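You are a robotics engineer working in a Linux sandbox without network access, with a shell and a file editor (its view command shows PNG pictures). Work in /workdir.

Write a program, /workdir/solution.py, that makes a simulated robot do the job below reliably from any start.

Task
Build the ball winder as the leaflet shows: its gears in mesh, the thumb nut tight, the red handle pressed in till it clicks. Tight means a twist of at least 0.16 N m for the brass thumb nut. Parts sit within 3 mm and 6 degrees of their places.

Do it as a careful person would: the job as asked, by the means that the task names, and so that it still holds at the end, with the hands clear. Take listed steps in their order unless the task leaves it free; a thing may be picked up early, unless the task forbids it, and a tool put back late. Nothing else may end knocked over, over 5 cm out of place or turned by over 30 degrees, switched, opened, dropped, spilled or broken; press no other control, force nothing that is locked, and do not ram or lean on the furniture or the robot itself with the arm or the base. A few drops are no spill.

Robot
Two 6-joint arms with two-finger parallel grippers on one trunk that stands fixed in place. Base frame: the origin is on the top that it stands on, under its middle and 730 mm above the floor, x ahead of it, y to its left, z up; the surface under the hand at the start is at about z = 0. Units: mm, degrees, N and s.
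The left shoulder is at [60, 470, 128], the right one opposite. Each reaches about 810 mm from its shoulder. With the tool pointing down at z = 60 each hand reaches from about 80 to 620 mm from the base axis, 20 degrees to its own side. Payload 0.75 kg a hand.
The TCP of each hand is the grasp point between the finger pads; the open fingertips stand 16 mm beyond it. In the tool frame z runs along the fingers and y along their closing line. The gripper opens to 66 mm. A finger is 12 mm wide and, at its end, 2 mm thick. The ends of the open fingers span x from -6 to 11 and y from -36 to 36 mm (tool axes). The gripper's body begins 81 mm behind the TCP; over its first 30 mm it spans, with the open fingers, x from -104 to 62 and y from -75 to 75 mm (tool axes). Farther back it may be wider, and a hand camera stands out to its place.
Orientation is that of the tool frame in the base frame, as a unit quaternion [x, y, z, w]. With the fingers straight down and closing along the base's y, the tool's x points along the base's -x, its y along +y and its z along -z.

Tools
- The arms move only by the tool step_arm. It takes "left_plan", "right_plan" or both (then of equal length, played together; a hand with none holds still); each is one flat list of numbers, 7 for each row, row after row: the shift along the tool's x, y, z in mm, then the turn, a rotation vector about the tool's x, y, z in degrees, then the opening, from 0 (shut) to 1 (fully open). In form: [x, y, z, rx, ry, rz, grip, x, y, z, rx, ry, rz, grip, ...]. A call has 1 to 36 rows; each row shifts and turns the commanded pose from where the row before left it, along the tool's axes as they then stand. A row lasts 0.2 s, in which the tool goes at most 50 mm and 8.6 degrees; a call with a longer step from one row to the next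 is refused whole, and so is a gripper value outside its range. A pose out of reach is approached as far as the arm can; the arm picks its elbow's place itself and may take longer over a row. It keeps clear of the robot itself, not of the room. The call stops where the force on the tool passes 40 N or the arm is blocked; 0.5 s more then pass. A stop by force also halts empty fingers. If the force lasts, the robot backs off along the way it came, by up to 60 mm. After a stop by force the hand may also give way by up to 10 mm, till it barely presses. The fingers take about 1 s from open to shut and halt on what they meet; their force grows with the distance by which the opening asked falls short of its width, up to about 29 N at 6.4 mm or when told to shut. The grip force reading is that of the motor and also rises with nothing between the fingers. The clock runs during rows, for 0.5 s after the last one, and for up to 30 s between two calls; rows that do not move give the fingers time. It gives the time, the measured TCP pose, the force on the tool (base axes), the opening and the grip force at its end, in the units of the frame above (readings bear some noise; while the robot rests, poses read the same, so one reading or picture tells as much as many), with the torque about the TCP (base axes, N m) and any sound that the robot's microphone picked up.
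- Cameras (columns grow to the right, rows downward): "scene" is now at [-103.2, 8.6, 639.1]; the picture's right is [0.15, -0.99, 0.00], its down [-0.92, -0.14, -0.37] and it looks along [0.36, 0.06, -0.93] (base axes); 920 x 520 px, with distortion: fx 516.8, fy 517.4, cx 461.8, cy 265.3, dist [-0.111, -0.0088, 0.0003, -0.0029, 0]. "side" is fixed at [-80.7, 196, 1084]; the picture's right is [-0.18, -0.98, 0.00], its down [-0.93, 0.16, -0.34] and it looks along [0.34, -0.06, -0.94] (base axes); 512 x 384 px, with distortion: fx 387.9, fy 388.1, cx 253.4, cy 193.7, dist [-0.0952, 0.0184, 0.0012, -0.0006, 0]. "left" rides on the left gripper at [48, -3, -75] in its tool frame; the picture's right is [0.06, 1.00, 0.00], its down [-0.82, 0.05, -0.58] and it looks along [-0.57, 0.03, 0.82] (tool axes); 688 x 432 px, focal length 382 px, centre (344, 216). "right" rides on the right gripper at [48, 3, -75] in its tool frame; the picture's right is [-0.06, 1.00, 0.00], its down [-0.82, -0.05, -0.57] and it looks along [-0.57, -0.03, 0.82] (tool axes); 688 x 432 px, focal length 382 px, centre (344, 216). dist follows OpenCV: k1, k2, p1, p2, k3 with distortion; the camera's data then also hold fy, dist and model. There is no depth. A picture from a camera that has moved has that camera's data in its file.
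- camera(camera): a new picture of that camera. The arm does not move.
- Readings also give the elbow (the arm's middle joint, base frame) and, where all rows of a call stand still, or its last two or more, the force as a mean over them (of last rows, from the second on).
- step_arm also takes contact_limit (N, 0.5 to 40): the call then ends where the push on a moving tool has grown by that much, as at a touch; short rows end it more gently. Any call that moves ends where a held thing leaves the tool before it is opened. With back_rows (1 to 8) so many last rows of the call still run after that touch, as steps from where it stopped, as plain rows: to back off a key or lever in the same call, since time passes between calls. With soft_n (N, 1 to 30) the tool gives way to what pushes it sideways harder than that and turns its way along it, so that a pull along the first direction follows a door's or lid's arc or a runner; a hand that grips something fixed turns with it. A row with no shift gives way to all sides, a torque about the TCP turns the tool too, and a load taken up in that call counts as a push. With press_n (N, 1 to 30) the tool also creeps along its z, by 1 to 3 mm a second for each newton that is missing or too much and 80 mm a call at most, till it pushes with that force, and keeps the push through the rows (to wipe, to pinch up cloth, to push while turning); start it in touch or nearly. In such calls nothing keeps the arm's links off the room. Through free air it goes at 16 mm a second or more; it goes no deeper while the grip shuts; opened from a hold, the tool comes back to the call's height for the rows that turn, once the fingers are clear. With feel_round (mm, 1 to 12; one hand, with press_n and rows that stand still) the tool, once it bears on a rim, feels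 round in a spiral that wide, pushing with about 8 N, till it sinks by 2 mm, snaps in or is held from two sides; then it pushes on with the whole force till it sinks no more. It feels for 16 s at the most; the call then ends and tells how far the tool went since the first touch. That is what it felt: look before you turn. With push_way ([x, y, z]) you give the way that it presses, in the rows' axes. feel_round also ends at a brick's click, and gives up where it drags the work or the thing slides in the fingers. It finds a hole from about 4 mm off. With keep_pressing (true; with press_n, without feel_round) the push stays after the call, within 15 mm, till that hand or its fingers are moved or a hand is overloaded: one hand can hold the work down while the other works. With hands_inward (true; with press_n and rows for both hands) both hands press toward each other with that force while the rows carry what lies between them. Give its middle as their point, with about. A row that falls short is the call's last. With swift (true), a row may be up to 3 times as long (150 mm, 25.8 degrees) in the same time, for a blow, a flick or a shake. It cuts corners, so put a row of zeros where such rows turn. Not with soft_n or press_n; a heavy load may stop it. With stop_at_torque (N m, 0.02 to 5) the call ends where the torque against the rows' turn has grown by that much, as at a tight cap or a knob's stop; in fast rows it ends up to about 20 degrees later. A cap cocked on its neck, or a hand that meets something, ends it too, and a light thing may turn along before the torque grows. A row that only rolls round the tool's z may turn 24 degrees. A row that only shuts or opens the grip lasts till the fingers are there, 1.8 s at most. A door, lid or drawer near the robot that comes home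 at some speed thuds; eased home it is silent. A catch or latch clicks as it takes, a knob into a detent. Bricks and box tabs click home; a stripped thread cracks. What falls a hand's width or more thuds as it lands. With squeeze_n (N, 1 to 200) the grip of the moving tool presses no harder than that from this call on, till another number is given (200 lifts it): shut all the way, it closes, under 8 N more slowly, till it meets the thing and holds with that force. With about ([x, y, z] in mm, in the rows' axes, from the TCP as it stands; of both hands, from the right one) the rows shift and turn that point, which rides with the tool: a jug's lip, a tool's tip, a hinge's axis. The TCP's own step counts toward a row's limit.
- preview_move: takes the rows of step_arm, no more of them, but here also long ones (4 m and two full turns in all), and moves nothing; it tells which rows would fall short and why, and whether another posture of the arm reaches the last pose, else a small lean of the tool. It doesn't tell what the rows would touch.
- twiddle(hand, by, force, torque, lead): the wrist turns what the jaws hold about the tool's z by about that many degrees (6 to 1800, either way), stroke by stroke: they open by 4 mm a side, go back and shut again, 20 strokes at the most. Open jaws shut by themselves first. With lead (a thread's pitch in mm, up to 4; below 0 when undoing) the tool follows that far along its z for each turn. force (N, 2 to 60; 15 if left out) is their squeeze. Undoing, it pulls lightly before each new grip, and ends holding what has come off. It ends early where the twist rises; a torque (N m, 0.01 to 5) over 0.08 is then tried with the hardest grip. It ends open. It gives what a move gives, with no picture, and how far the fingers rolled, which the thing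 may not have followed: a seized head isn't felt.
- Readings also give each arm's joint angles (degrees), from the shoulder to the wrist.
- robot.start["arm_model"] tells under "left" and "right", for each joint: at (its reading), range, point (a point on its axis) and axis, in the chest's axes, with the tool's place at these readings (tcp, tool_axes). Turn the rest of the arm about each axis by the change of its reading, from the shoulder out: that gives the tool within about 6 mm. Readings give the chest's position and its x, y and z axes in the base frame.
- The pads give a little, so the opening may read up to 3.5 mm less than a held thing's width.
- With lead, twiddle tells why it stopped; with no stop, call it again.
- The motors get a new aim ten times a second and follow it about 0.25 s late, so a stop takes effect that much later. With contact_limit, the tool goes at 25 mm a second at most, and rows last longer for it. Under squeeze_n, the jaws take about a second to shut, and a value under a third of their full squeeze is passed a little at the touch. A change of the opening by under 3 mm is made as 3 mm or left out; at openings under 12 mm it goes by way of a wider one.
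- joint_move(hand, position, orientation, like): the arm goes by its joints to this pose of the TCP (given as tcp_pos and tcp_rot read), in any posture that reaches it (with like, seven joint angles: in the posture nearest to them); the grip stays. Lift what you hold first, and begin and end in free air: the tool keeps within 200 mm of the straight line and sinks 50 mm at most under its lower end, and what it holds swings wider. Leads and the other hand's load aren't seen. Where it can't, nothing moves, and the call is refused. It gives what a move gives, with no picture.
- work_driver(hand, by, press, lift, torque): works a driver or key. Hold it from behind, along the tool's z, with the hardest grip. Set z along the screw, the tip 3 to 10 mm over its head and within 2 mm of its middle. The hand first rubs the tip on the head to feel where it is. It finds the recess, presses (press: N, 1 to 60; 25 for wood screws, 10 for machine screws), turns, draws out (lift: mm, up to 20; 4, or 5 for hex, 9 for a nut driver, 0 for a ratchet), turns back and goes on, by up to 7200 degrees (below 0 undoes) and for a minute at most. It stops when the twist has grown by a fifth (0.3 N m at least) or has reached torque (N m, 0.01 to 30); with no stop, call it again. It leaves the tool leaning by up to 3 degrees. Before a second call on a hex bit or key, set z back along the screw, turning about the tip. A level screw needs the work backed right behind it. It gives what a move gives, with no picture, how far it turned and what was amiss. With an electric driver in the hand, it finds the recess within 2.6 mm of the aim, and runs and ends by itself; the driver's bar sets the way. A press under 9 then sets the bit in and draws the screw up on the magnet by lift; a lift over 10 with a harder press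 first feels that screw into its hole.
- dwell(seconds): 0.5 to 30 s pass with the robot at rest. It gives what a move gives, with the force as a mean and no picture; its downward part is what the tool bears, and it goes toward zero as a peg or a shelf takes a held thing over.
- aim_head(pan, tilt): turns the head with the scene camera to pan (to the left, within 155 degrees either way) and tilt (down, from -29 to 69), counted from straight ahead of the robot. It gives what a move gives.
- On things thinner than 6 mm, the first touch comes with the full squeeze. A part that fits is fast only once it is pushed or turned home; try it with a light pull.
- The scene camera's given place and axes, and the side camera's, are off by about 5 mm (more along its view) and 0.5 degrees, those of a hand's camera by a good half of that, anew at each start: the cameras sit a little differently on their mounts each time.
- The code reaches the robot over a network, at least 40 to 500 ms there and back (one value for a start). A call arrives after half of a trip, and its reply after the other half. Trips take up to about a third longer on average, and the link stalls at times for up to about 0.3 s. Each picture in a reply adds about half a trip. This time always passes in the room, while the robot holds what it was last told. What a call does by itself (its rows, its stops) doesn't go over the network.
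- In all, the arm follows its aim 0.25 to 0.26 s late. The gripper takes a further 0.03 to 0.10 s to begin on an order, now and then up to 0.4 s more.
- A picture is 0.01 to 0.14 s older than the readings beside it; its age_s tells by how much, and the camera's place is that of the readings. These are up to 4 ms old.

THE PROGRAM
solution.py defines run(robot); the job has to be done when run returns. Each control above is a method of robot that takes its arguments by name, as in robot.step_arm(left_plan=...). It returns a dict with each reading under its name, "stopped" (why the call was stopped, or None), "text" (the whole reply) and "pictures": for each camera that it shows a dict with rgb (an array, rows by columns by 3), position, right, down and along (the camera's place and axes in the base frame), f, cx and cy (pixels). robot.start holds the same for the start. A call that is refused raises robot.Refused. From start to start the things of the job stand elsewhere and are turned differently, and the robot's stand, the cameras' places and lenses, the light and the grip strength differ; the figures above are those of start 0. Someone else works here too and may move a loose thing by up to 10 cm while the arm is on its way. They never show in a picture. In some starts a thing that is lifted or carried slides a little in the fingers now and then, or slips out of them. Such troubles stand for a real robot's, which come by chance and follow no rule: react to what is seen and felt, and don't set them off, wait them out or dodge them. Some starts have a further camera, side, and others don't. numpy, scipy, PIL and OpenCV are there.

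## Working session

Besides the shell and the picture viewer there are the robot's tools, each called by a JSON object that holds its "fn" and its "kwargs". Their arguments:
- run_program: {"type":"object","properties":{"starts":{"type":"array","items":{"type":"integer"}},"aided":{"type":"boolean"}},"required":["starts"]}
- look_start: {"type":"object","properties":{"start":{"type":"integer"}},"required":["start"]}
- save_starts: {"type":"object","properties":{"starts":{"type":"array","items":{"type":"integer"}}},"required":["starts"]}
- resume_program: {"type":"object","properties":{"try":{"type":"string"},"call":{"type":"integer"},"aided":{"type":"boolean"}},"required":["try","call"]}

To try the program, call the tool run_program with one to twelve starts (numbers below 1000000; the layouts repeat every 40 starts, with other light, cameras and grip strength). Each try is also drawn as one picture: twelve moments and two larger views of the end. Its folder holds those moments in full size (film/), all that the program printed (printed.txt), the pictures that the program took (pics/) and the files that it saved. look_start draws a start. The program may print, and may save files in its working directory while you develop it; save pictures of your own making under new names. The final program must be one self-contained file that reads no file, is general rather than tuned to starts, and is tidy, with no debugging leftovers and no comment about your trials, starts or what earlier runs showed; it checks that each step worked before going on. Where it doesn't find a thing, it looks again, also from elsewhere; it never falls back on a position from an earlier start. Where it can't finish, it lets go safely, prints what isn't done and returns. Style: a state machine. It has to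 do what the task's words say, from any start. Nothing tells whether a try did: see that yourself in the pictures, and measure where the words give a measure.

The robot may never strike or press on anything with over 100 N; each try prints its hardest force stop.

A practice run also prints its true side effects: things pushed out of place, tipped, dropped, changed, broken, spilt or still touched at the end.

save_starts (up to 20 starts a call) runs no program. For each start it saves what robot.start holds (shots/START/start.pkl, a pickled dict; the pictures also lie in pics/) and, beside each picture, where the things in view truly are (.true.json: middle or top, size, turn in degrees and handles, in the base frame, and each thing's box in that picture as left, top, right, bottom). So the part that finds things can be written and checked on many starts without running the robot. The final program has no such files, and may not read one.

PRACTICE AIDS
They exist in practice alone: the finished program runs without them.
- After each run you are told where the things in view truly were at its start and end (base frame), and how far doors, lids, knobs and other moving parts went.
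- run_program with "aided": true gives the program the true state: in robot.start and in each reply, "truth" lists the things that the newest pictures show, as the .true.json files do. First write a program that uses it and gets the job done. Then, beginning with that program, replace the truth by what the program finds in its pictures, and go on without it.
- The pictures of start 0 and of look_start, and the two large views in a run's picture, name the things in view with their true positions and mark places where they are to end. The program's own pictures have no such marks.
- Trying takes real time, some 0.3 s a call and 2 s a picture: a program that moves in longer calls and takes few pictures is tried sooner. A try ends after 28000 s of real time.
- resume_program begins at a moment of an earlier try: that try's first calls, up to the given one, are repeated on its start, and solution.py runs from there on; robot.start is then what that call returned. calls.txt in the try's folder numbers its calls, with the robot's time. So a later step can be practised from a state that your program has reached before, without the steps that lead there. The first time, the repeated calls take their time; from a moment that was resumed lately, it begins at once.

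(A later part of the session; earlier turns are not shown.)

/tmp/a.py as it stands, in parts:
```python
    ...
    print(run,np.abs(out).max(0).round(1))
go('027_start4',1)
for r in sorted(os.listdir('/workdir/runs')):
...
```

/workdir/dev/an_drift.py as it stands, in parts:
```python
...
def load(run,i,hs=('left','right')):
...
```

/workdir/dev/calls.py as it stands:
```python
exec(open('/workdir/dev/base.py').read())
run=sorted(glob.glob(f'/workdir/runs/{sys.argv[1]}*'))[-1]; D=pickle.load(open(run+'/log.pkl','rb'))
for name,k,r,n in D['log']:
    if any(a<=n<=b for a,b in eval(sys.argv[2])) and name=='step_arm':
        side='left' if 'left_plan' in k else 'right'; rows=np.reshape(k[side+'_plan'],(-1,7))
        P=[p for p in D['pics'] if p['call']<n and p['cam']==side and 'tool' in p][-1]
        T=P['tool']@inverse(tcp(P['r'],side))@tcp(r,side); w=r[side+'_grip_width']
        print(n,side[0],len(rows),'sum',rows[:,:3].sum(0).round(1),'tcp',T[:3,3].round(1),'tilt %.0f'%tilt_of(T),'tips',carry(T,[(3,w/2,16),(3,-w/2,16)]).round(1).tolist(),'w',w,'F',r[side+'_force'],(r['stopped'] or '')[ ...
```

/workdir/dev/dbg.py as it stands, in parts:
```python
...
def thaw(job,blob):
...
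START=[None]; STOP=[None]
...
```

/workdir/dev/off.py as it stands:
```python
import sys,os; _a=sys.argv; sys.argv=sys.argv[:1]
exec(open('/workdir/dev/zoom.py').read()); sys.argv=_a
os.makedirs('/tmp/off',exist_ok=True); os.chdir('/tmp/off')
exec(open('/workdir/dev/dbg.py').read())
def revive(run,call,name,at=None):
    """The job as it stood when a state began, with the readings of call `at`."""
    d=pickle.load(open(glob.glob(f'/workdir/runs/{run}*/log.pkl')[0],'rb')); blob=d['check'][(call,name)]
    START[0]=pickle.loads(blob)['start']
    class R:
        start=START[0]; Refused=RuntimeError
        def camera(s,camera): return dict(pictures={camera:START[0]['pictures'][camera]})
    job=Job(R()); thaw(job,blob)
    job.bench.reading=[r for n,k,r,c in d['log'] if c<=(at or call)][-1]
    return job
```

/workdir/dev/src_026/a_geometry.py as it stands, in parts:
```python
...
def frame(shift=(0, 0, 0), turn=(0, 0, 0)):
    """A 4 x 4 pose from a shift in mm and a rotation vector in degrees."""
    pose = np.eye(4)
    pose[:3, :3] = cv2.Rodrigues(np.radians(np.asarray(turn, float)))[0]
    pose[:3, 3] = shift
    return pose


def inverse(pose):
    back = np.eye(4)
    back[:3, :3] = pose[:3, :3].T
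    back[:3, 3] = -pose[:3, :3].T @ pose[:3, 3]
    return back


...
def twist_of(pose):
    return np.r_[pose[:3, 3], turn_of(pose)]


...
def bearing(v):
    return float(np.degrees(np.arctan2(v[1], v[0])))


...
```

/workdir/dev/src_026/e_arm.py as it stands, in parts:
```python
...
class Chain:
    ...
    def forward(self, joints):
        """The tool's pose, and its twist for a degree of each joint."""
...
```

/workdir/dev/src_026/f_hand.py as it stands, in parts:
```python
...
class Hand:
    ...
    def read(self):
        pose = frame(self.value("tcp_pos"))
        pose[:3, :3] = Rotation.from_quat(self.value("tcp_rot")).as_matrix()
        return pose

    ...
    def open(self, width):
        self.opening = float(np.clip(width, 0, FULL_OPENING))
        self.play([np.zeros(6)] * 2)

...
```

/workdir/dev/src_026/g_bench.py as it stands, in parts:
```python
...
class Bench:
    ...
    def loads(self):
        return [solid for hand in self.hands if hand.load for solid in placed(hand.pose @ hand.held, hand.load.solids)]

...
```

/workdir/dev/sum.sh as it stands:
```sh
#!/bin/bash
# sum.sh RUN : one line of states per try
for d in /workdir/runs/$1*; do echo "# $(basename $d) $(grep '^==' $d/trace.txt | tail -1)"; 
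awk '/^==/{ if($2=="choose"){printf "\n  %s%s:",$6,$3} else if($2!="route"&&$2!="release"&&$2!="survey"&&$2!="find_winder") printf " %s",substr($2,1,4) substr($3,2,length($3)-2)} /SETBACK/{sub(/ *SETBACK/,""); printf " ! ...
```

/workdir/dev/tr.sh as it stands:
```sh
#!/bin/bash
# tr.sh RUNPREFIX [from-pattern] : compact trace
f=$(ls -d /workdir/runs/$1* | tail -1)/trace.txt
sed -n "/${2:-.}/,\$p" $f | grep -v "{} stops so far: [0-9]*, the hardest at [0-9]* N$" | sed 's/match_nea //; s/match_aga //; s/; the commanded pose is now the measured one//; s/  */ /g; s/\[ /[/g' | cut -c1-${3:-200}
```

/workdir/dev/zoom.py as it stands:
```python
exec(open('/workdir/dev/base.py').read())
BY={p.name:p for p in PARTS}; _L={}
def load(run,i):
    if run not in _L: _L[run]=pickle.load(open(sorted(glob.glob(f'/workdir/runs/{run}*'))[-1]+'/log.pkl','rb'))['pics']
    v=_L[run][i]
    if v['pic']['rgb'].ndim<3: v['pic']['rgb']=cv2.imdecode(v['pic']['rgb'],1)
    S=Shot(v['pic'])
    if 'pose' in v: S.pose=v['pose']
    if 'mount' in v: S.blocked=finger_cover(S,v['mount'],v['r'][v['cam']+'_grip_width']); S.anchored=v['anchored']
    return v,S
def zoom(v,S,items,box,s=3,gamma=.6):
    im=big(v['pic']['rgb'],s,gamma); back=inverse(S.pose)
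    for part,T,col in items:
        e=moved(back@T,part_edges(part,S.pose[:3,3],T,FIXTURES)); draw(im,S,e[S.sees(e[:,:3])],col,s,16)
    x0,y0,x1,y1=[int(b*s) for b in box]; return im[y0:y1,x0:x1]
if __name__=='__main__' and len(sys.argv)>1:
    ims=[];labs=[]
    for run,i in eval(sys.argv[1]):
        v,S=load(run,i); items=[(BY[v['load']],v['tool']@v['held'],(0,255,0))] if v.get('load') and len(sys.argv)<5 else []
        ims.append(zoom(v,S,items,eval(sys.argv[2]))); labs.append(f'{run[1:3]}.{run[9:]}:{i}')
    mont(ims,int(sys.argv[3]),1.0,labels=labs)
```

```bash
cd /workdir; sed -i "s/go('027_start4',1)/go('027_start3',1); go('027_start7',1); sys.exit()/" /tmp/a.py; python3 /tmp/a.py | awk '{ s=$0; gsub(/[\[\]]/," ",s); n=split(s,a," "); m=0; for(i=n-11;i<=n-6;i++){v=a[i]<0?-a[i]:a[i]; if(v>m)m=v}; if(m>3.2) print}' | cut -c1-150; dev/sum.sh 027_start3; python3 dev/calls.py 027_start3 "[(332,350)]" | cut -c1-200
```

```text
80 route spindle l [-0.1  6.1  5.2 -0.5 -9.9 -0.3] [ 36. -30. 147.   3.  61.  55.]
84 survey spindle l [-0.2  2.6  4.5  0.5 -6.5  0.1] [68. 20. 87. -4. 57. 26.]
88 choose spindle l [-0.3  1.7  5.5  0.5 -6.6 -0.3] [68. 23. 76.  1. 79. 73.]
96 approach spindle l [ 2.6 -0.2  7.2 -2.1 -6.6  2.1] [ -0. -37. 120.   6.  95.  -1.]
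126 route spindle l [ -0.4   3.5   4.8 -21.4  -5.7  22.7] [ 79. -10. 118. -41.  18.  -5.]
136 align spindle l [-0.7  0.8  6.6  1.2 -7.  -1. ] [79. 10. 81.  3. 89. 45.]
174 verify spindle l [-0.5  2.1  6.3  1.  -7.1 -0.9] [79.  9. 85.  2. 84. 37.]
177 choose crank wheel l [ 2.1  0.1  7.3 -1.8 -7.   1.7] [ -0. -37. 121.   6.  95.  -1.]
269 survey thumb nut l [ 2.1  0.1  7.4 -1.8 -7.1  1.7] [ -0. -37. 121.   6.  95.  -1.]
385 route handle r [ 0.   0.2 -0.3 -2.7 -0.8  3.6] [ 66.  -6. 118.  35.  18.  -1.]
248 approach handle r [ 2.  -2.   0.2 -1.6  1.5  3.3] [  7. -37. 122.   2.  95.   7.]
274 route handle r [ 0.7 -0.4 -0.  -6.1 -0.9  6.7] [ 67.  -7. 118.  33.  17.   3.]
# 027_start3 == finish [427] t=923.0 real=1528  left

  small[7]: appr14 take18 alig28 ente32 lowe38 veri47
  spindle[50]: appr50 take54 alig59 !! imitated slip!! reco63 sear67
  spindle[69]: appr69~~ take73~ set_80 sear86
  spindle[88]: appr96 take100 hand106 alig126~ ente130 alig136 ente140 lowe145 veri174
  crank[177]: appr177 take181 alig186 ente190 lowe196 veri206
  thumb[209]: appr209 take214 alig220 ente224 scre230~~~ !! the thumb nut does not show on its post!! reco267 sear272
  thumb[276]: appr276 take280 scre286~ !! the thumb nut does not show on its post!! reco290 sear294
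  thumb[296]: appr296 take300 scre303~~ tigh321 veri326
  handle[333]: appr333 take339~ hand345 <thud> !! imitated slip!! reco349 sear353
  handle[355]: appr355 take359 hand367 sigh385 ente388 pres393 <snap> veri399
  yarn[402]: appr402 take406 sigh412 ente415 pres419 veri424 fini427
332 r 18 sum [-123.9 -393.1  -96.3] tcp [  89.2 -467.7  238.6] tilt 1 tips [[85.8, -434.6, 223.1], [86.6, -500.3, 222.1]] w 65.8 F [-6.7, 0.2, -6.8] 
334 l 10 sum [ 30.4 -79.6 170.3] tcp [ 48.9 351.6  96. ] tilt 4 tips [[56.0, 366.6, 80.5], [38.8, 339.8, 79.4]] w 31.9 F [0.1, 0.4, 6.8] 
336 l 5 sum [-28.6   3.4  39.8] tcp [ 62.  341.5  37.4] tilt 0 tips [[68.0, 356.6, 21.5], [51.2, 329.6, 21.3]] w 31.9 F [-3.8, 0.7, 3.1] 
337 l 2 sum [-5.7 -0.2  2.9] tcp [ 65.2 339.6  32.9] tilt 1 tips [[70.9, 354.9, 17.0], [54.2, 327.7, 16.8]] w 31.9 F [-7.0, 6.4, 0.0] 
338 l 2 sum [-4.5 -0.6 -6.1] tcp [ 68.7 337.1  35.7] tilt 0 tips [[74.5, 352.3, 19.8], [57.9, 325.1, 19.6]] w 31.9 F [1.1, -0.7, -6.9] 
340 l 2 sum [16.5  0.2 -2.9] tcp [ 59.1 338.3  42.8] tilt 0 tips [[65.0, 353.3, 26.7], [48.2, 326.2, 26.9]] w 31.9 F [8.7, -4.9, -3.0] 
341 l 5 sum [ 8.4  1.8 25. ] tcp [ 52.4 344.2  21.4] tilt 0 tips [[58.0, 359.4, 5.4], [41.4, 332.1, 5.5]] w 31.9 F [3.1, 0.1, 7.0] 
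342 l 2 sum [-12.1  -0.    1.4] tcp [ 52.3 344.8  19.3] tilt 1 tips [[57.7, 360.1, 3.3], [41.3, 332.8, 3.3]] w 31.9 F [0.8, -3.7, 6.6] stopped in row 2 (le
343 l 2 sum [0. 0. 0.] tcp [ 53.4 345.6  18.9] tilt 1 tips [[53.5, 352.1, 3.0], [47.8, 342.6, 2.9]] w 11.1 F [2.4, 0.5, 6.4] 
344 l 4 sum [ -2.5  -4.2 -32.9] tcp [ 49.8 343.1  46.8] tilt 2 tips [[49.6, 349.4, 30.9], [43.8, 340.0, 31.0]] w 11.1 F [0.2, 1.2, -9.4] 
346 l 20 sum [-158.5 -242.4 -105.4] tcp [ 57.8  55.7 151.8] tilt 4 tips [[57.2, 62.4, 135.9], [51.2, 53.1, 136.1]] w 11.1 F [-5.0, 12.7, -5.7] 
347 l 2 sum [0. 0. 0.] tcp [ 57.1  55.4 151.8] tilt 4 tips [[59.2, 66.2, 135.8], [47.7, 48.6, 136.2]] w 21.1 F [-5.1, 12.7, -5.6] 
348 l 2 sum [  2.5   0.6 -26. ] tcp [ 56.8  54.5 163.3] tilt 4 tips [[58.9, 65.3, 147.4], [47.3, 47.7, 147.8]] w 21.1 F [0.3, 1.3, -7.2] 
349 l 2 sum [0. 0. 0.] tcp [ 56.8  54.2 164.1] tilt 4 tips [[53.1, 56.3, 148.4], [53.1, 56.3, 148.4]] w 0.0 F [-1.0, 2.4, -7.2] 
350 l 2 sum [0. 0. 0.] tcp [ 56.9  54.1 164.6] tilt 4 tips [[56.3, 60.7, 148.8], [50.3, 51.6, 149.0]] w 10.9 F [-1.6, 1.7, -7.4] 
```

```bash
cd /workdir; cat > /tmp/a.py <<'P'
exec(open('/workdir/dev/off.py').read())
run='027_start3'
D=pickle.load(open(glob.glob(f'/workdir/runs/{run}')[0]+'/log.pkl','rb'))
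prev=None
for name,k,r,n in D['log']:
    if name=='step_arm' and 'left_plan' in k and (68<n<83 or 333<n<346):
        rows=np.reshape(k['left_plan'],(-1,7)); T=np.eye(4)
        for row in rows: T=T@frame(row[:3],row[3:6])
        want=tcp(prev,'left')@T; got=tcp(r,'left')
        print(n,len(rows),'tcp',got[:3,3].round(),'x-axis',round(bearing(got[:3,0])),'miss',(got-want)[:3,3].round(1),r['left_joint angles'],r['left_force'],[l for l in r['text'].split('\n') if not l.startswith(('t:','left','right','chest','head','stops'))])
    prev=r
print(r['text'])
P
python3 /tmp/a.py | cut -c1-330; dev/tr.sh 027_start3 "== approach \[333" | head -14
```

```text
70 11 tcp [192. 363.  89.] x-axis -160 miss [-0.4  1.6  0.3] [35.4, -32.5, 0.0, 147.1, 3.4, 63.3, 53.7] [-0.4, 0.0, 6.2] []
72 3 tcp [194. 363.  57.] x-axis -160 miss [ 0.2 -1.   0.5] [35.5, -27.6, 0.0, 151.0, 3.2, 54.5, 53.7] [1.1, 0.2, 6.7] []
74 2 tcp [193. 363.  57.] x-axis -160 miss [-1.3 -0.8 -3.1] [35.8, -28.1, 0.0, 151.3, 3.1, 54.4, 54.4] [8.2, -6.2, -0.8] []
75 4 tcp [193. 364.  55.] x-axis -160 miss [ 1.1 -1.2 23.4] [35.8, -28.1, 0.0, 151.7, 3.1, 53.7, 54.4] [6.7, -1.8, 2.5] []
76 4 tcp [193. 364.  55.] x-axis -160 miss [ 0.9 -2.2 19.5] [35.8, -28.1, 0.0, 151.8, 3.1, 53.7, 54.4] [5.5, -2.4, 3.1] []
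77 2 tcp [194. 364.  55.] x-axis -159 miss [-3.3  2.2 -2.6] [35.6, -27.9, 0.0, 151.7, 3.1, 53.6, 54.3] [-8.5, 3.7, -2.8] []
78 2 tcp [194. 364.  55.] x-axis -160 miss [0.3 0.2 0. ] [35.6, -27.9, 0.0, 151.7, 3.0, 53.6, 54.4] [-7.4, 4.7, 0.1] []
79 4 tcp [198. 359.  82.] x-axis -159 miss [-0.3 -0.3 -3.1] [35.8, -30.1, 0.0, 147.0, 3.1, 60.8, 54.9] [1.4, -0.1, -9.4] []
81 26 tcp [268.  -1.  72.] x-axis 134 miss [ 5.  -5.8 16.8] [67.8, 24.1, 0.0, 88.5, -5.4, 50.0, 24.2] [4.4, -9.0, 11.4] []
82 2 tcp [264.   4.  72.] x-axis 136 miss [ -1.    2.8 -19.3] [67.7, 23.4, 0.0, 89.5, -4.5, 50.3, 25.7] [6.6, -14.5, -0.8] []
334 10 tcp [182. 365.  77.] x-axis 147 miss [ 1.2 -0.1  3. ] [38.5, -33.7, 0.0, 150.3, 2.1, 60.7, 4.1] [0.1, 0.4, 6.8] []
336 5 tcp [206. 352.  36.] x-axis 148 miss [-2.   1.4 -1.7] [36.3, -20.6, 0.0, 150.9, 3.4, 47.3, 2.0] [-3.8, 0.7, 3.1] []
337 2 tcp [209. 349.  32.] x-axis 148 miss [-1.6  1.1 -1.7] [36.3, -18.3, 0.0, 150.1, 3.4, 46.6, 2.3] [-7.0, 6.4, 0.0] []
338 2 tcp [213. 347.  35.] x-axis 148 miss [-0.1  0.3 -3.2] [36.0, -18.4, 0.0, 149.4, 3.7, 46.7, 1.9] [1.1, -0.7, -6.9] []
340 2 tcp [204. 353.  41.] x-axis 149 miss [ 5.4 -3.3  3.3] [36.4, -22.1, 0.0, 151.1, 3.4, 48.2, 2.8] [8.7, -4.9, -3.0] []
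341 5 tcp [198. 357.  19.] x-axis 149 miss [-0.4  0.1  3.5] [36.5, -19.0, 0.0, 154.2, 3.5, 42.6, 3.2] [3.1, 0.1, 7.0] []
342 2 tcp [198. 358.  17.] x-axis 149 miss [-10.4   6.8  -1.3] [36.4, -18.0, 0.0, 154.0, 3.7, 42.6, 3.0] [0.8, -3.7, 6.6] ['stopped in row 2 (left hand): the force on the tool passed its limit at 44 N (the readings are from after the stop); the commanded pose is now the measured one']
343 2 tcp [199. 359.  16.] x-axis 149 miss [ 1.1  0.8 -0.4] [36.0, -18.0, 0.0, 154.0, 3.5, 42.5, 2.8] [2.4, 0.5, 6.4] []
344 4 tcp [195. 358.  44.] x-axis 149 miss [-4.   2.1 -5.1] [36.3, -23.7, 0.0, 151.3, 3.9, 51.4, 2.7] [0.2, 1.2, -9.4] []
t: 928.2
left_tcp_pos: [219.7, 452.0, 239.8]
left_tcp_rot: [0.01, 0.999, -0.027, 0.024]
left_force: [-5.6, -1.8, -8.8]
left_torque: [-0.13, -0.3, 0.02]
left_grip_width: 32.7
left_gripper_force: 0.1
left_joint angles: [2.6, -39.9, 0.0, 121.7, 3.1, 95.3, 1.8]
left_elbow: [-85.9, 477.1, 395.9]
right_tcp_pos: [224.0, -446.3, 248.7]
right_tcp_rot: [-0.004, 1.0, -0.01, 0.012]
right_force: [-6.3, 1.7, -7.7]
right_torque: [0.01, -0.35, -0.07]
right_grip_width: 37.4
right_gripper_force: 0.1
right_joint angles: [9.8, -37.4, 0.0, 118.6, -1.3, 97.6, 9.1]
right_elbow: [-73.1, -492.9, 402.2]
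left joints allow a turn about the tool's z of: [170.0, -170.0]
chest position: [-0.0, -0.1, 127.8]
chest axes: [[1.0, 0.0, 0.0], [0.0, 1.0, 0.0], [0.0, 0.0, 1.0]]
head pan, tilt: [0.0, 67.1]
stops so far: 1, the hardest at 44 N
== approach [333] t=744.0 real=1303 handle left
 [335] pic 81 l d=3.2/0.7 at [37.6 352.3 78.5] w 31.9
 match_lyi handle q0.50 [32.6 355.9 4.4] tilt 84.8 yaw 58.4
 find_part handle q0.65 [36.2 354.1 3.2] tilt 88.2 yaw 57.4
 [338] settle 2x [-1.2 -0.8 0.1] F [1.1, -0.7, -6.9]
 [339] pic 82 l d=1.1/0.3 at [67.5 332.9 36.8] w 31.9
 match_lyi handle q0.61 [35. 354.5 7.8] tilt 90.7 yaw 58.7
== take [339] t=766.2 real=1337 handle left
 [342 t=774.1] step_arm {} stopped in row 2 (left hand): the force on the tool passed its limit at 44 N (the readings are from after the stop)
 [342] settle 1x [7.6 -0.5 0.3] F [0.8, -3.7, 6.6]
 [345] pic 83 l LOOSE d=0.0/0.0 at [50. 343.9 45.9] w 11.1
 handle q0.53 [32.2 354.7 35.8] tilt 90.3 yaw 58.3
== route [345] t=777.0 real=1345 handle left
== hand_over [345] t=777.0 real=1345 handle left
```

```bash
cd /workdir; cat > /tmp/a.py <<'P'
exec(open('/workdir/dev/off.py').read())
allo=[]
def go(run):
    D=pickle.load(open(f'/workdir/runs/{run}/log.pkl','rb'))
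    keys=sorted(D['check'],key=lambda k:k[0]); job=None; out=[]
    for c,name in keys:
        if name not in('approach','survey','align','sight','choose','verify','route','finish'): continue
        blob=D['check'][(c,name)]
        if job is None:
            START[0]=pickle.loads(blob)['start']
            class R:
                start=START[0]; Refused=RuntimeError
                def camera(s,camera): return dict(pictures={camera:START[0]['pictures'][camera]})
            job=Job(R())
        thaw(job,blob); job.bench.reading=[r for n,k,r,cc in D['log'] if cc<=c][-1]
        for h in job.bench.hands:
            t=twist_of(inverse(h.read)@h.chain.forward(h.aim-h.slack)[0]); out.append((np.linalg.norm(t[:3]),np.linalg.norm(t[3:])))
    j3=max(r[s+'_joint angles'][3] for n,k,r,c in D['log'] for s in('left','right'))
    print(run,np.median(out,0).round(1),np.max(out,0).round(1),'j3max',j3); return job
for r in sorted(os.listdir('/workdir/runs')):
    if r[:3] in('027','025') and os.path.exists(f'/workdir/runs/{r}/log.pkl'):
        try: job=go(r)
        except Exception as e: print(r,e)
print(job.bench.left.chain.range)
P
python3 /tmp/a.py
```

```text
025_start88 [3.4 0.9] [10.6  1.7] j3max 140.9
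027_start0 [3.  0.7] [20.4  2.2] j3max 137.3
027_start1 [2.1 1.1] [18.   2.5] j3max 137.3
027_start10 [2.  0.9] [17.2  2.1] j3max 143.4
027_start100 [2.4 0.9] [10.2  2. ] j3max 139.9
027_start103 [3.  1.1] [11.8  2.2] j3max 134.8
027_start15 [3.  1.2] [10.6  2. ] j3max 142.4
027_start17 [3.7 0.7] [19.6  2.3] j3max 140.2
027_start2 [2.8 1.1] [12.5  2. ] j3max 135.3
027_start3 [4.4 1. ] [47.3  2.4] j3max 154.2
027_start4 [4.5 0.8] [15.3  2.3] j3max 142.6
027_start6 [3.4 0.9] [17.7  2.2] j3max 138.6
027_start7 [2.4 0.8] [12.7  2.4] j3max 141.9
[[-175.  175.]
 [-104.   70.]
 [   2.  178.]
 [-175.  175.]
 [-105.  126.]
 [-175.  175.]]
```

```bash
cd /workdir; for d in runs/02[4-7]*; do awk -v d=$(basename $d) '/^==/{on=($0~/yarn guide/ && ($2=="hand_over"||$2=="take"))} on&&/^==/{h=$2 $3} on&&/match_aga yarn/{s=s " | " h " " $4; for(i=5;i<=NF;i++) if($i=="tilt") s=s " t" $(i+1); h=""} on&&/SETBACK/{s=s " " h "!!"} END{if(s~/hand_over/) print d, s}' $d/trace.txt; done | cut -c1-600
```

```text
025_start100  | take[263] q0.56 t1.2 | take[293] q1.00 t90.6 | take[313] q0.79 t90.0 | hand_over[319] q0.67 t44.3 |  q0.54 t44.4 |  q0.42 t44.2 |  q0.73 t66.6 take[362]!!
027_start0  | take[277] q0.66 t0.3 | take[301] q0.60 t87.6 | take[322] q0.39 t94.1 | hand_over[327] q0.45 t44.7 |  q0.42 t44.6 |  q0.42 t43.9 |  q0.36 t43.8
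027_start1  | take[265] q0.53 t0.6 | take[286] q0.51 t90.0 | take[308] q0.79 t87.9 | hand_over[314] q0.53 t44.9 |  q0.37 t44.8 |  q0.40 t44.1 |  q0.37 t44.6
027_start10  | take[334] q0.43 t0.5 | take[356] q0.57 t88.9 | take[379] q0.46 t94.3 | hand_over[384] q0.46 t44.5 |  q0.42 t42.8 |  q0.44 t42.1 |  q0.31 t42.2
027_start17  | take[285] q0.62 t0.3 | take[308] q0.43 t73.7 | take[329] q0.50 t94.1 | hand_over[337] q0.45 t43.9 |  q0.35 t44.1 |  q0.40 t43.7 |  q0.52 t43.3
027_start4  | take[318] q0.67 t1.1 | take[340] q0.58 t90.7 | take[361] q0.29 t95.0 | hand_over[368] q0.38 t43.7 |  q0.37 t43.3 |  q0.40 t43.5 |  q0.28 t42.7
027_start6  | take[329] q0.44 t0.1 take[351]!! take[366]!! take[384]!! | take[401] q0.29 t92.5 | take[420] q0.43 t92.7 | hand_over[425] q0.17 t44.2 |  q0.01 t45.6 |  q0.02 t44.8 !! | hand_over[437] q0.11 t46.1 |  q0.03 t44.6 |  q0.00 t44.8 !! | take[462] q0.36 t89.5 | hand_over[467] q0.45 t45.3 |  q0.34 t44.9 |  q0.26 t45.3 !! | hand_over[479] q0.45 t43.9 |  q0.30 t43.7 |  q0.24 t43.8 !! | hand_over[491] q0.43 t44.5 |  q0.28 t42.8 |  q0.18 t44.6 !! | take[518] q0.48 t94.1 | hand_over[524] q0.51 t44.9 |  q0.32 t45.3 |  q0.35 t43.8 !!
```

```bash
cd /workdir; dev/tr.sh 027_start6 "DROP yarn" 130 | grep -v "settle\|overview\|^== \(survey\|choose\|recover\|route\)" | head -90
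```

```text
 DROP yarn guide share 0.23
 SETBACK imitated slip
 find_part yarn guide q0.55 [85.6 205. 25.7] tilt 67.7 yaw 43.6
== search [343] t=712.9 real=1169 yarn guide left
 [345] pic 84 l d=0.3/0.1 at [30.1 173.8 130.4] w 65.5
 find_part yarn guide q0.54 [231.8 134.7 -1.5] tilt 78.1 yaw -153.7
 [347] pic 85 l d=0.8/0.1 at [75.5 205.4 127.9] w 65.5
 find_part yarn guide q0.61 [87.7 207.6 27.8] tilt 94.7 yaw -60.0
== approach [347] t=750.6 real=1242 yarn guide left
 [349] pic 86 l d=0.3/0.1 at [63.8 189.3 103.1] w 32.4
 match_lyi yarn guide q0.24 [86.6 205. 26. ] tilt 68.5 yaw 50.3
 find_part yarn guide q0.52 [90.2 207.9 35.6] tilt 97.3 yaw -59.2
 [351] pic 87 l d=0.5/0.1 at [65.9 188.6 64.7] w 32.4
 match_lyi yarn guide q0.50 [90.1 207.7 34.1] tilt 97.5 yaw -60.0
== take [351] t=795.7 real=1288 yarn guide left
 SETBACK the fingers missed the yarn guide
 find_part yarn guide q0.74 [84. 203.6 19.5] tilt 82.6 yaw -32.2
== search [358] t=813.4 real=1320 yarn guide left
 [360] pic 89 l d=1.0/0.2 at [39.6 203.6 129.1] w 65.5
 find_part yarn guide q0.54 [86.9 208.7 24.6] tilt 96.2 yaw -50.5
 [362] pic 90 l d=0.1/0.1 at [23.7 177.5 129.7] w 65.5
 find_part yarn guide q0.58 [84.8 206.3 18. ] tilt 90.3 yaw 135.4
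== approach [362] t=851.9 real=1389 yarn guide left
 [364] pic 91 l d=0.3/0.1 at [64.7 188.3 90. ] w 32.6
 match_lyi yarn guide q0.46 [85.2 203.1 19.8] tilt 82.9 yaw -33.5
 [366] pic 92 l d=0.2/0.1 at [65.7 188.2 57.1] w 32.6
 match_lyi yarn guide q0.68 [84. 202. 21.] tilt 78.8 yaw -22.8
== take [366] t=877.3 real=1411 yarn guide left
 [371 t=887.9] step_arm {} stopped in row 3 (left hand): the held thing left the tool
 SETBACK the yarn guide slipped out
 find_part yarn guide q0.63 [83.3 201.8 18.1] tilt 72.5 yaw 15.0
== search [375] t=896.2 real=1440 yarn guide left
 [377] pic 94 l d=0.0/0.0 at [23.5 176.2 131.8] w 66.0
 find_part yarn guide q0.48 [-14.6 127.9 48.9] tilt 96.4 yaw 96.7
 [379] pic 95 l d=0.2/0.0 at [76.3 203.6 129.2] w 66.0
 find_part yarn guide q0.65 [87.5 206.8 26.5] tilt 93.7 yaw -55.9
== approach [379] t=930.3 real=1504 yarn guide left
 [381] pic 96 l d=0.1/0.0 at [44.1 175.4 100.2] w 33.1
 match_lyi yarn guide q0.28 [84.2 201.8 20.6] tilt 77.4 yaw 4.6
 [384] pic 97 l d=0.1/0.1 at [41.6 171.2 62.9] w 33.1
 match_lyi yarn guide q0.30 [84.3 201.5 18.6] tilt 74.6 yaw 9.0
== take [384] t=967.3 real=1533 yarn guide left
 SETBACK the fingers missed the yarn guide
 find_part yarn guide q0.72 [84.7 203.4 18.2] tilt 84.3 yaw -33.3
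== search [391] t=986.1 real=1554 yarn guide left
 [393] pic 99 l d=0.6/0.1 at [40.7 213.4 131.5] w 66.0
 find_part yarn guide q0.41 [36.9 172.8 15.5] tilt 81.2 yaw 147.3
 [395] pic 100 l d=0.0/0.0 at [21.7 176.4 129.6] w 66.0
 find_part yarn guide q0.46 [-8.6 131.5 49.5] tilt 107.3 yaw 65.5
 [397] pic 101 l d=0.7/0.1 at [-41.6 270.7 131.8] w 66.0
 find_part yarn guide q0.74 [85.4 207.6 18.2] tilt 89.7 yaw -51.5
== approach [397] t=1031.7 real=1630 yarn guide left
 [399] pic 102 l d=0.1/0.1 at [46.4 178.8 83.5] w 33.1
 match_lyi yarn guide q0.41 [86.6 205.7 19.6] tilt 91.1 yaw -53.4
 [401] pic 103 l d=0.0/0.0 at [49.8 176.5 53.6] w 33.1
 match_lyi yarn guide q0.50 [87. 206. 18.3] tilt 92.8 yaw -54.0
== take [401] t=1068.3 real=1655 yarn guide left
 [406] pic 104 l d=0.2/0.0 at [49.4 178.6 54.1] w 12.5
 yarn guide q0.29 [86.2 207.3 44.4] tilt 92.5 yaw -53.2
== set_down [406] t=1076.8 real=1662 yarn guide left
 find_part yarn guide q0.82 [102.5 -59.5 19.7] tilt 91.8 yaw 178.2
== search [414] t=1100.3 real=1690 yarn guide left
 [416] pic 106 r d=0.3/0.2 at [94.8 -59.3 119.2] w 66.0
 find_part yarn guide q0.72 [104.7 -60.3 19.8] tilt 93.3 yaw -179.6
== approach [416] t=1106.1 real=1711 yarn guide right
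 [418] pic 107 r d=0.4/0.2 at [104. -31.3 83.9] w 33.1
 match_lyi yarn guide q0.56 [104.4 -59.3 18.5] tilt 93.3 yaw -179.8
 [420] pic 108 r d=0.5/0.1 at [104.1 -30.6 52. ] w 33.1
 match_lyi yarn guide q0.57 [104.8 -58.6 17.7] tilt 93.0 yaw -179.5
== take [420] t=1128.7 real=1729 yarn guide right
 [425] pic 109 r LOOSE d=0.0/0.0 at [103.6 -28.5 57. ] w 12.5
 yarn guide q0.43 [103.5 -58.5 46.4] tilt 92.7 yaw 180.0
== hand_over [425] t=1136.9 real=1736 yarn guide right
 [427] pic 110 r d=1.1/0.3 at [64.6 -40.3 185.2] w 12.5
 yarn guide q0.17 [60.2 -51.7 155.7] tilt 44.2 yaw 148.0
 [430] pic 111 l d=0.9/0.2 at [84. 20.1 229.8] w 39.4
 yarn guide q0.01 [60.3 -52.3 156.5] tilt 45.6 yaw 148.5
 [432] pic 112 l d=0.8/0.0 at [80.8 4.4 213.5] w 39.4
 yarn guide q0.02 [59. -51.6 156.6] tilt 44.8 yaw 148.0
 SETBACK the left hand does not see the yarn guide
 [437] pic 114 r d=0.1/0.0 at [65. -40.6 184.9] w 12.5
 yarn guide q0.12 [60.6 -52. 155.8] tilt 44.5 yaw 148.2
== hand_over [437] t=1155.3 real=1756 yarn guide right
 [439] pic 115 r d=0.0/0.0 at [68.2 -39.8 179.8] w 12.5
 yarn guide q0.11 [63.6 -51.5 151.1] tilt 46.1 yaw 148.0
 [442] pic 116 l d=0.1/0.0 at [89.3 20.4 225.8] w 39.4
 yarn guide q0.03 [62.7 -50.8 150.1] tilt 44.6 yaw 147.5
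 [444] pic 117 l d=0.3/0.0 at [84.2 5.9 209.5] w 39.4
 yarn guide q0.00 [63.5 -51. 150.3] tilt 44.8 yaw 147.8
 SETBACK the left hand does not see the yarn guide
```

```bash
cd /workdir; dev/tr.sh 027_start6 "== take \[462" 130 | grep "pic\|yarn guide q" | head -12; python3 dev/show.py 027_start6 "[85,87,103,110,123,124]" 3 0.9
```

```text
 [467] pic 123 r LOOSE d=0.0/0.0 at [109.7 -31.1 58.4] w 12.5
 yarn guide q0.36 [109.2 -60.2 47.4] tilt 89.5 yaw 178.7
 [469] pic 124 r d=1.0/0.3 at [68.1 -40. 184. ] w 12.5
 yarn guide q0.45 [69.9 -53.2 155.8] tilt 45.3 yaw 140.2
 [472] pic 125 l LOOSE d=0.0/0.0 at [64.4 27.2 224.6] w 39.4
 yarn guide q0.34 [69.9 -53.4 155.1] tilt 44.9 yaw 139.9
 [474] pic 126 l LOOSE d=0.0/0.0 at [65.4 8.5 211.4] w 39.4
 yarn guide q0.26 [70.1 -51.7 156.3] tilt 45.3 yaw 141.4
 [478] pic 127 overview True [-1.8 -0.8 -0.8]
 [479] pic 128 r d=0.1/0.0 at [68. -40. 184.] w 12.5
 yarn guide q0.42 [70. -53.2 155.9] tilt 45.3 yaw 140.3
 [481] pic 129 r d=0.1/0.0 at [70.1 -39.3 179.2] w 12.5
```

View /workdir/view/a.png

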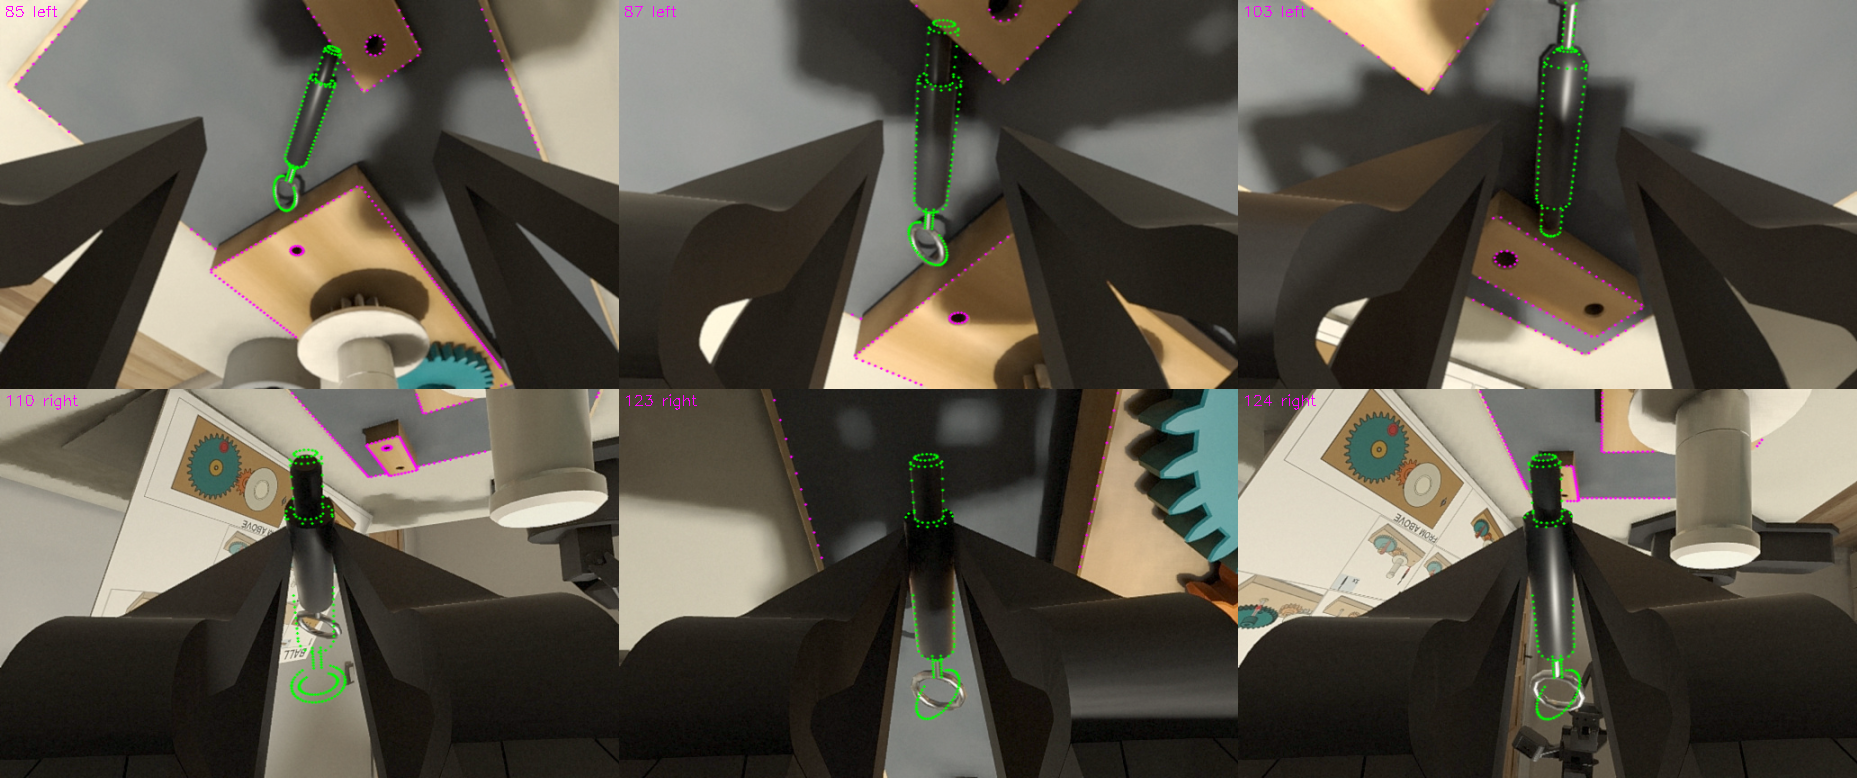

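```bash
cd /workdir; cp -r src dev/src_027; cat dev/t_drop.py dev/t_true.py; cat dev/t_plan.py
```

```text
# t_drop.py head|hand parts [shard] : find_part against the truth of the drop set
import sys; _a=sys.argv; sys.argv=sys.argv[:1]
exec(open('/workdir/dev/zoom.py').read()); sys.argv=_a
cv2.setNumThreads(1)
MID={'yarn guide':52.3}
def cases(kind,parts,runs=('026',)):
    for d in sorted(sum([glob.glob(f'/workdir/runs/{r}*') for r in runs],[])):
        run=os.path.basename(d); 
        if run not in _L: _L[run]=pickle.load(open(d+'/log.pkl','rb'))['pics']
        for i,v in enumerate(_L[run]):
            if v.get('tag',('',))[0]==kind and 'true' in v and v['tag'][1][:2] in parts: yield run,i
def centre(v): return carry(v['board'],np.array(v['true']['centre'])-(145,25*np.sign(v['kit'][1,3]),0))
def judge(part,pose,v):
    if pose is None: return 999,999
    c=centre(v); m=carry(pose,MID.get(part.name,part.height/2)*UP)
    return np.linalg.norm(c-m),angle_between(pose[:3,2],UP)-v['true']['tilt']
def others(v,part): return [s for n,T in v['poses'].items() if n!=part.name for s in placed(T,BY[n].solids)]
if __name__=='__main__' and len(sys.argv)>2:
    kind=sys.argv[1]; rng=np.random.default_rng(0); rows={}; good=n=0; ims=[]; labs=[]; t0=time.time()
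    for run,i in eval('list(cases(kind,sys.argv[2].split(",")))[%s]'%(sys.argv[3] if len(sys.argv)>3 else ':')):
        v,S=load(run,i); part=BY[v['tag'][1]]
        if 'pose' not in v: continue
        sol=FIXTURES+others(v,part); grey=mat_grey(S,sol)
        if grey is None: grey=np.full(3,4.6)
        c=centre(v)
        f=f'/tmp/last_{run}_{part.name[:2]}.pkl'
        s=find_part(part,S,grey,sol,None if kind=='head' else pickle.load(open(f,'rb')))
        if kind=='head': pickle.dump(s.pose if s.quality>.4 else None,open(f,'wb'))
        e,dt=judge(part,s.pose,v); ok=e<7 and abs(dt)<12; good+=ok; n+=1
        rows.setdefault(part.name,[]).append(f"{run[9:]}:{i} t{v['true']['tilt']} q{s.quality:.2f}"+('' if ok else f' **e{e:.0f}/{dt:.0f}**'))
        if s.pose is not None:
            z=3 if kind=='head' else 1; u,w=(S.pixels(c)*z).astype(int); im=zoom(v,S,[(part,s.pose,(0,255,0))],(0,0,999,999),z); w=np.clip(w,0,len(im))
            ims.append(np.pad(im,((160,160),(160,160),(0,0)))[w:w+320,u:u+320]); labs.append(f'{run[9:]}:{i} q{s.quality:.2f}')
    mont(ims,5,1.0 if len(ims)<=10 else .8,labels=labs,out='view/'+os.environ.get('OUT','a')+'.png')
    for k,r in rows.items(): print(k,'|',' | '.join(r))
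    print('good',good,'of',n,'%.1f s each'%((time.time()-t0)/max(n,1)))
# fits the true pose of each dropped guide and spindle from the head picture, near the told centre and tilt
import sys; a=sys.argv; sys.argv=a[:1]
exec(open('/workdir/dev/t_drop.py').read())
T={}; ims=[]; labs=[]
for run,i in list(cases('head',['ya']))[1::2]+list(cases('head',['sp']))[1::2]:
    v,S=load(run,i); part=BY[v['tag'][1]]; c=centre(v); t=v['true']['tilt']; mid=MID.get(part.name,part.height/2)*UP
    G=[frame(c,w*UP)@frame(turn=(t,0,0))@frame(-mid,s*UP) for w in range(0,360,4) for s in ((0,25,-25,50,-50,75) if part is GUIDE else (0,))]
    t0=time.time(); s=match_near(part,G,S,FIXTURES,4,(2,2,1,2,2,3)); 
    T[run,part.name]=s.pose
    print(run,part.name,t,v['true']['yaw'],'head %.0f'%bearing(s.pose[:3,2]),'q%.2f'%s.quality,'slide %.2f'%slide(part,s.pose,S,FIXTURES,1)[1],'e%.1f/%.1f'%judge(part,s.pose,v),'%.1f ms'%((time.time()-t0)/len(G)*1e3))
    u,w=S.pixels(c); ims.append(zoom(v,S,[(part,s.pose,(0,255,0))],(max(u-55,0),min(w-55,400),max(u-55,0)+110,min(w-55,400)+110),3)); labs.append(run[9:])
pickle.dump(T,open('dev/true26.pkl','wb')); mont(ims[:10],5,1.0,labels=labs)
exec(open('/workdir/dev/base.py').read())
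class R:
    Refused=Exception
    def __init__(s,i): s.start=start(i)
    def camera(s,camera): return dict(pictures={camera:s.start['pictures'][camera]})
for i in eval(sys.argv[1]):
    b=Bench(R(i)); S=Shot(b.picture('scene')); b.kit=find_kit(S); S=b.overview(*b.reading['head pan, tilt']); grey=mat_grey(S,FIXTURES)
    row=f'{i:2d}'; t=time.time()
    for p in PARTS:
        s=find_part(p,S,grey,FIXTURES+b.standing(),None,[GUIDE_STAND]*(p is GUIDE)); b.poses[p]=s.pose; row+=f' {s.quality:.2f}'
    row+=f' g{np.linalg.norm(s.pose[:3,3]-GUIDE_STAND[:3,3]):.0f}'; b.poses[GUIDE]=GUIDE_STAND
    for p in PARTS:
        try: g=plan_grasp(b,p)
        except Setback as e: row+=f' | {e}'; continue
        held=inverse(g.pose)@b.poses[p]; c=crowding([g.pose],g.opening,b.obstacles(but=p))[0]; del b.poses[p]
        row+=f' |{g.hand.side[0]} t{tilt_of(g.pose):.0f} c{c:.0f}'+(' narrow' if g.opening-g.hold.width<15 else '')
        g.hand.load,g.hand.held,hand=p,held,g.hand
        if g.hold is not TOP_HOLDS[p]:
            row+=f' z{g.hold.z}'
            if seat_costs(b,p)[b.other(hand)]>=40 or takeovers(p,held)[0][0]>=30: row+=' RELAY'; plan_rest(b,hand); hand=None
            else: tool,g2=plan_meeting(b,hand); row+=f' meet{tilt_of(tool):.0f}/{tilt_of(g2.pose):.0f}'; held=inverse(g2.pose)@tool@held; hand=g2.hand
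        if hand:
            seat,cost=plan_seat(b,hand,p,held); row+=f' s{cost:.0f}'
            if cost>=40: row+=' RELAY'; plan_rest(b,g.hand)
        g.hand.load=None; b.poses[p]=frame(seat_of(b,p),(0,0,180*(p is WHEEL)))
    print(row,f'{time.time()-t:.0f}s',flush=True)
```

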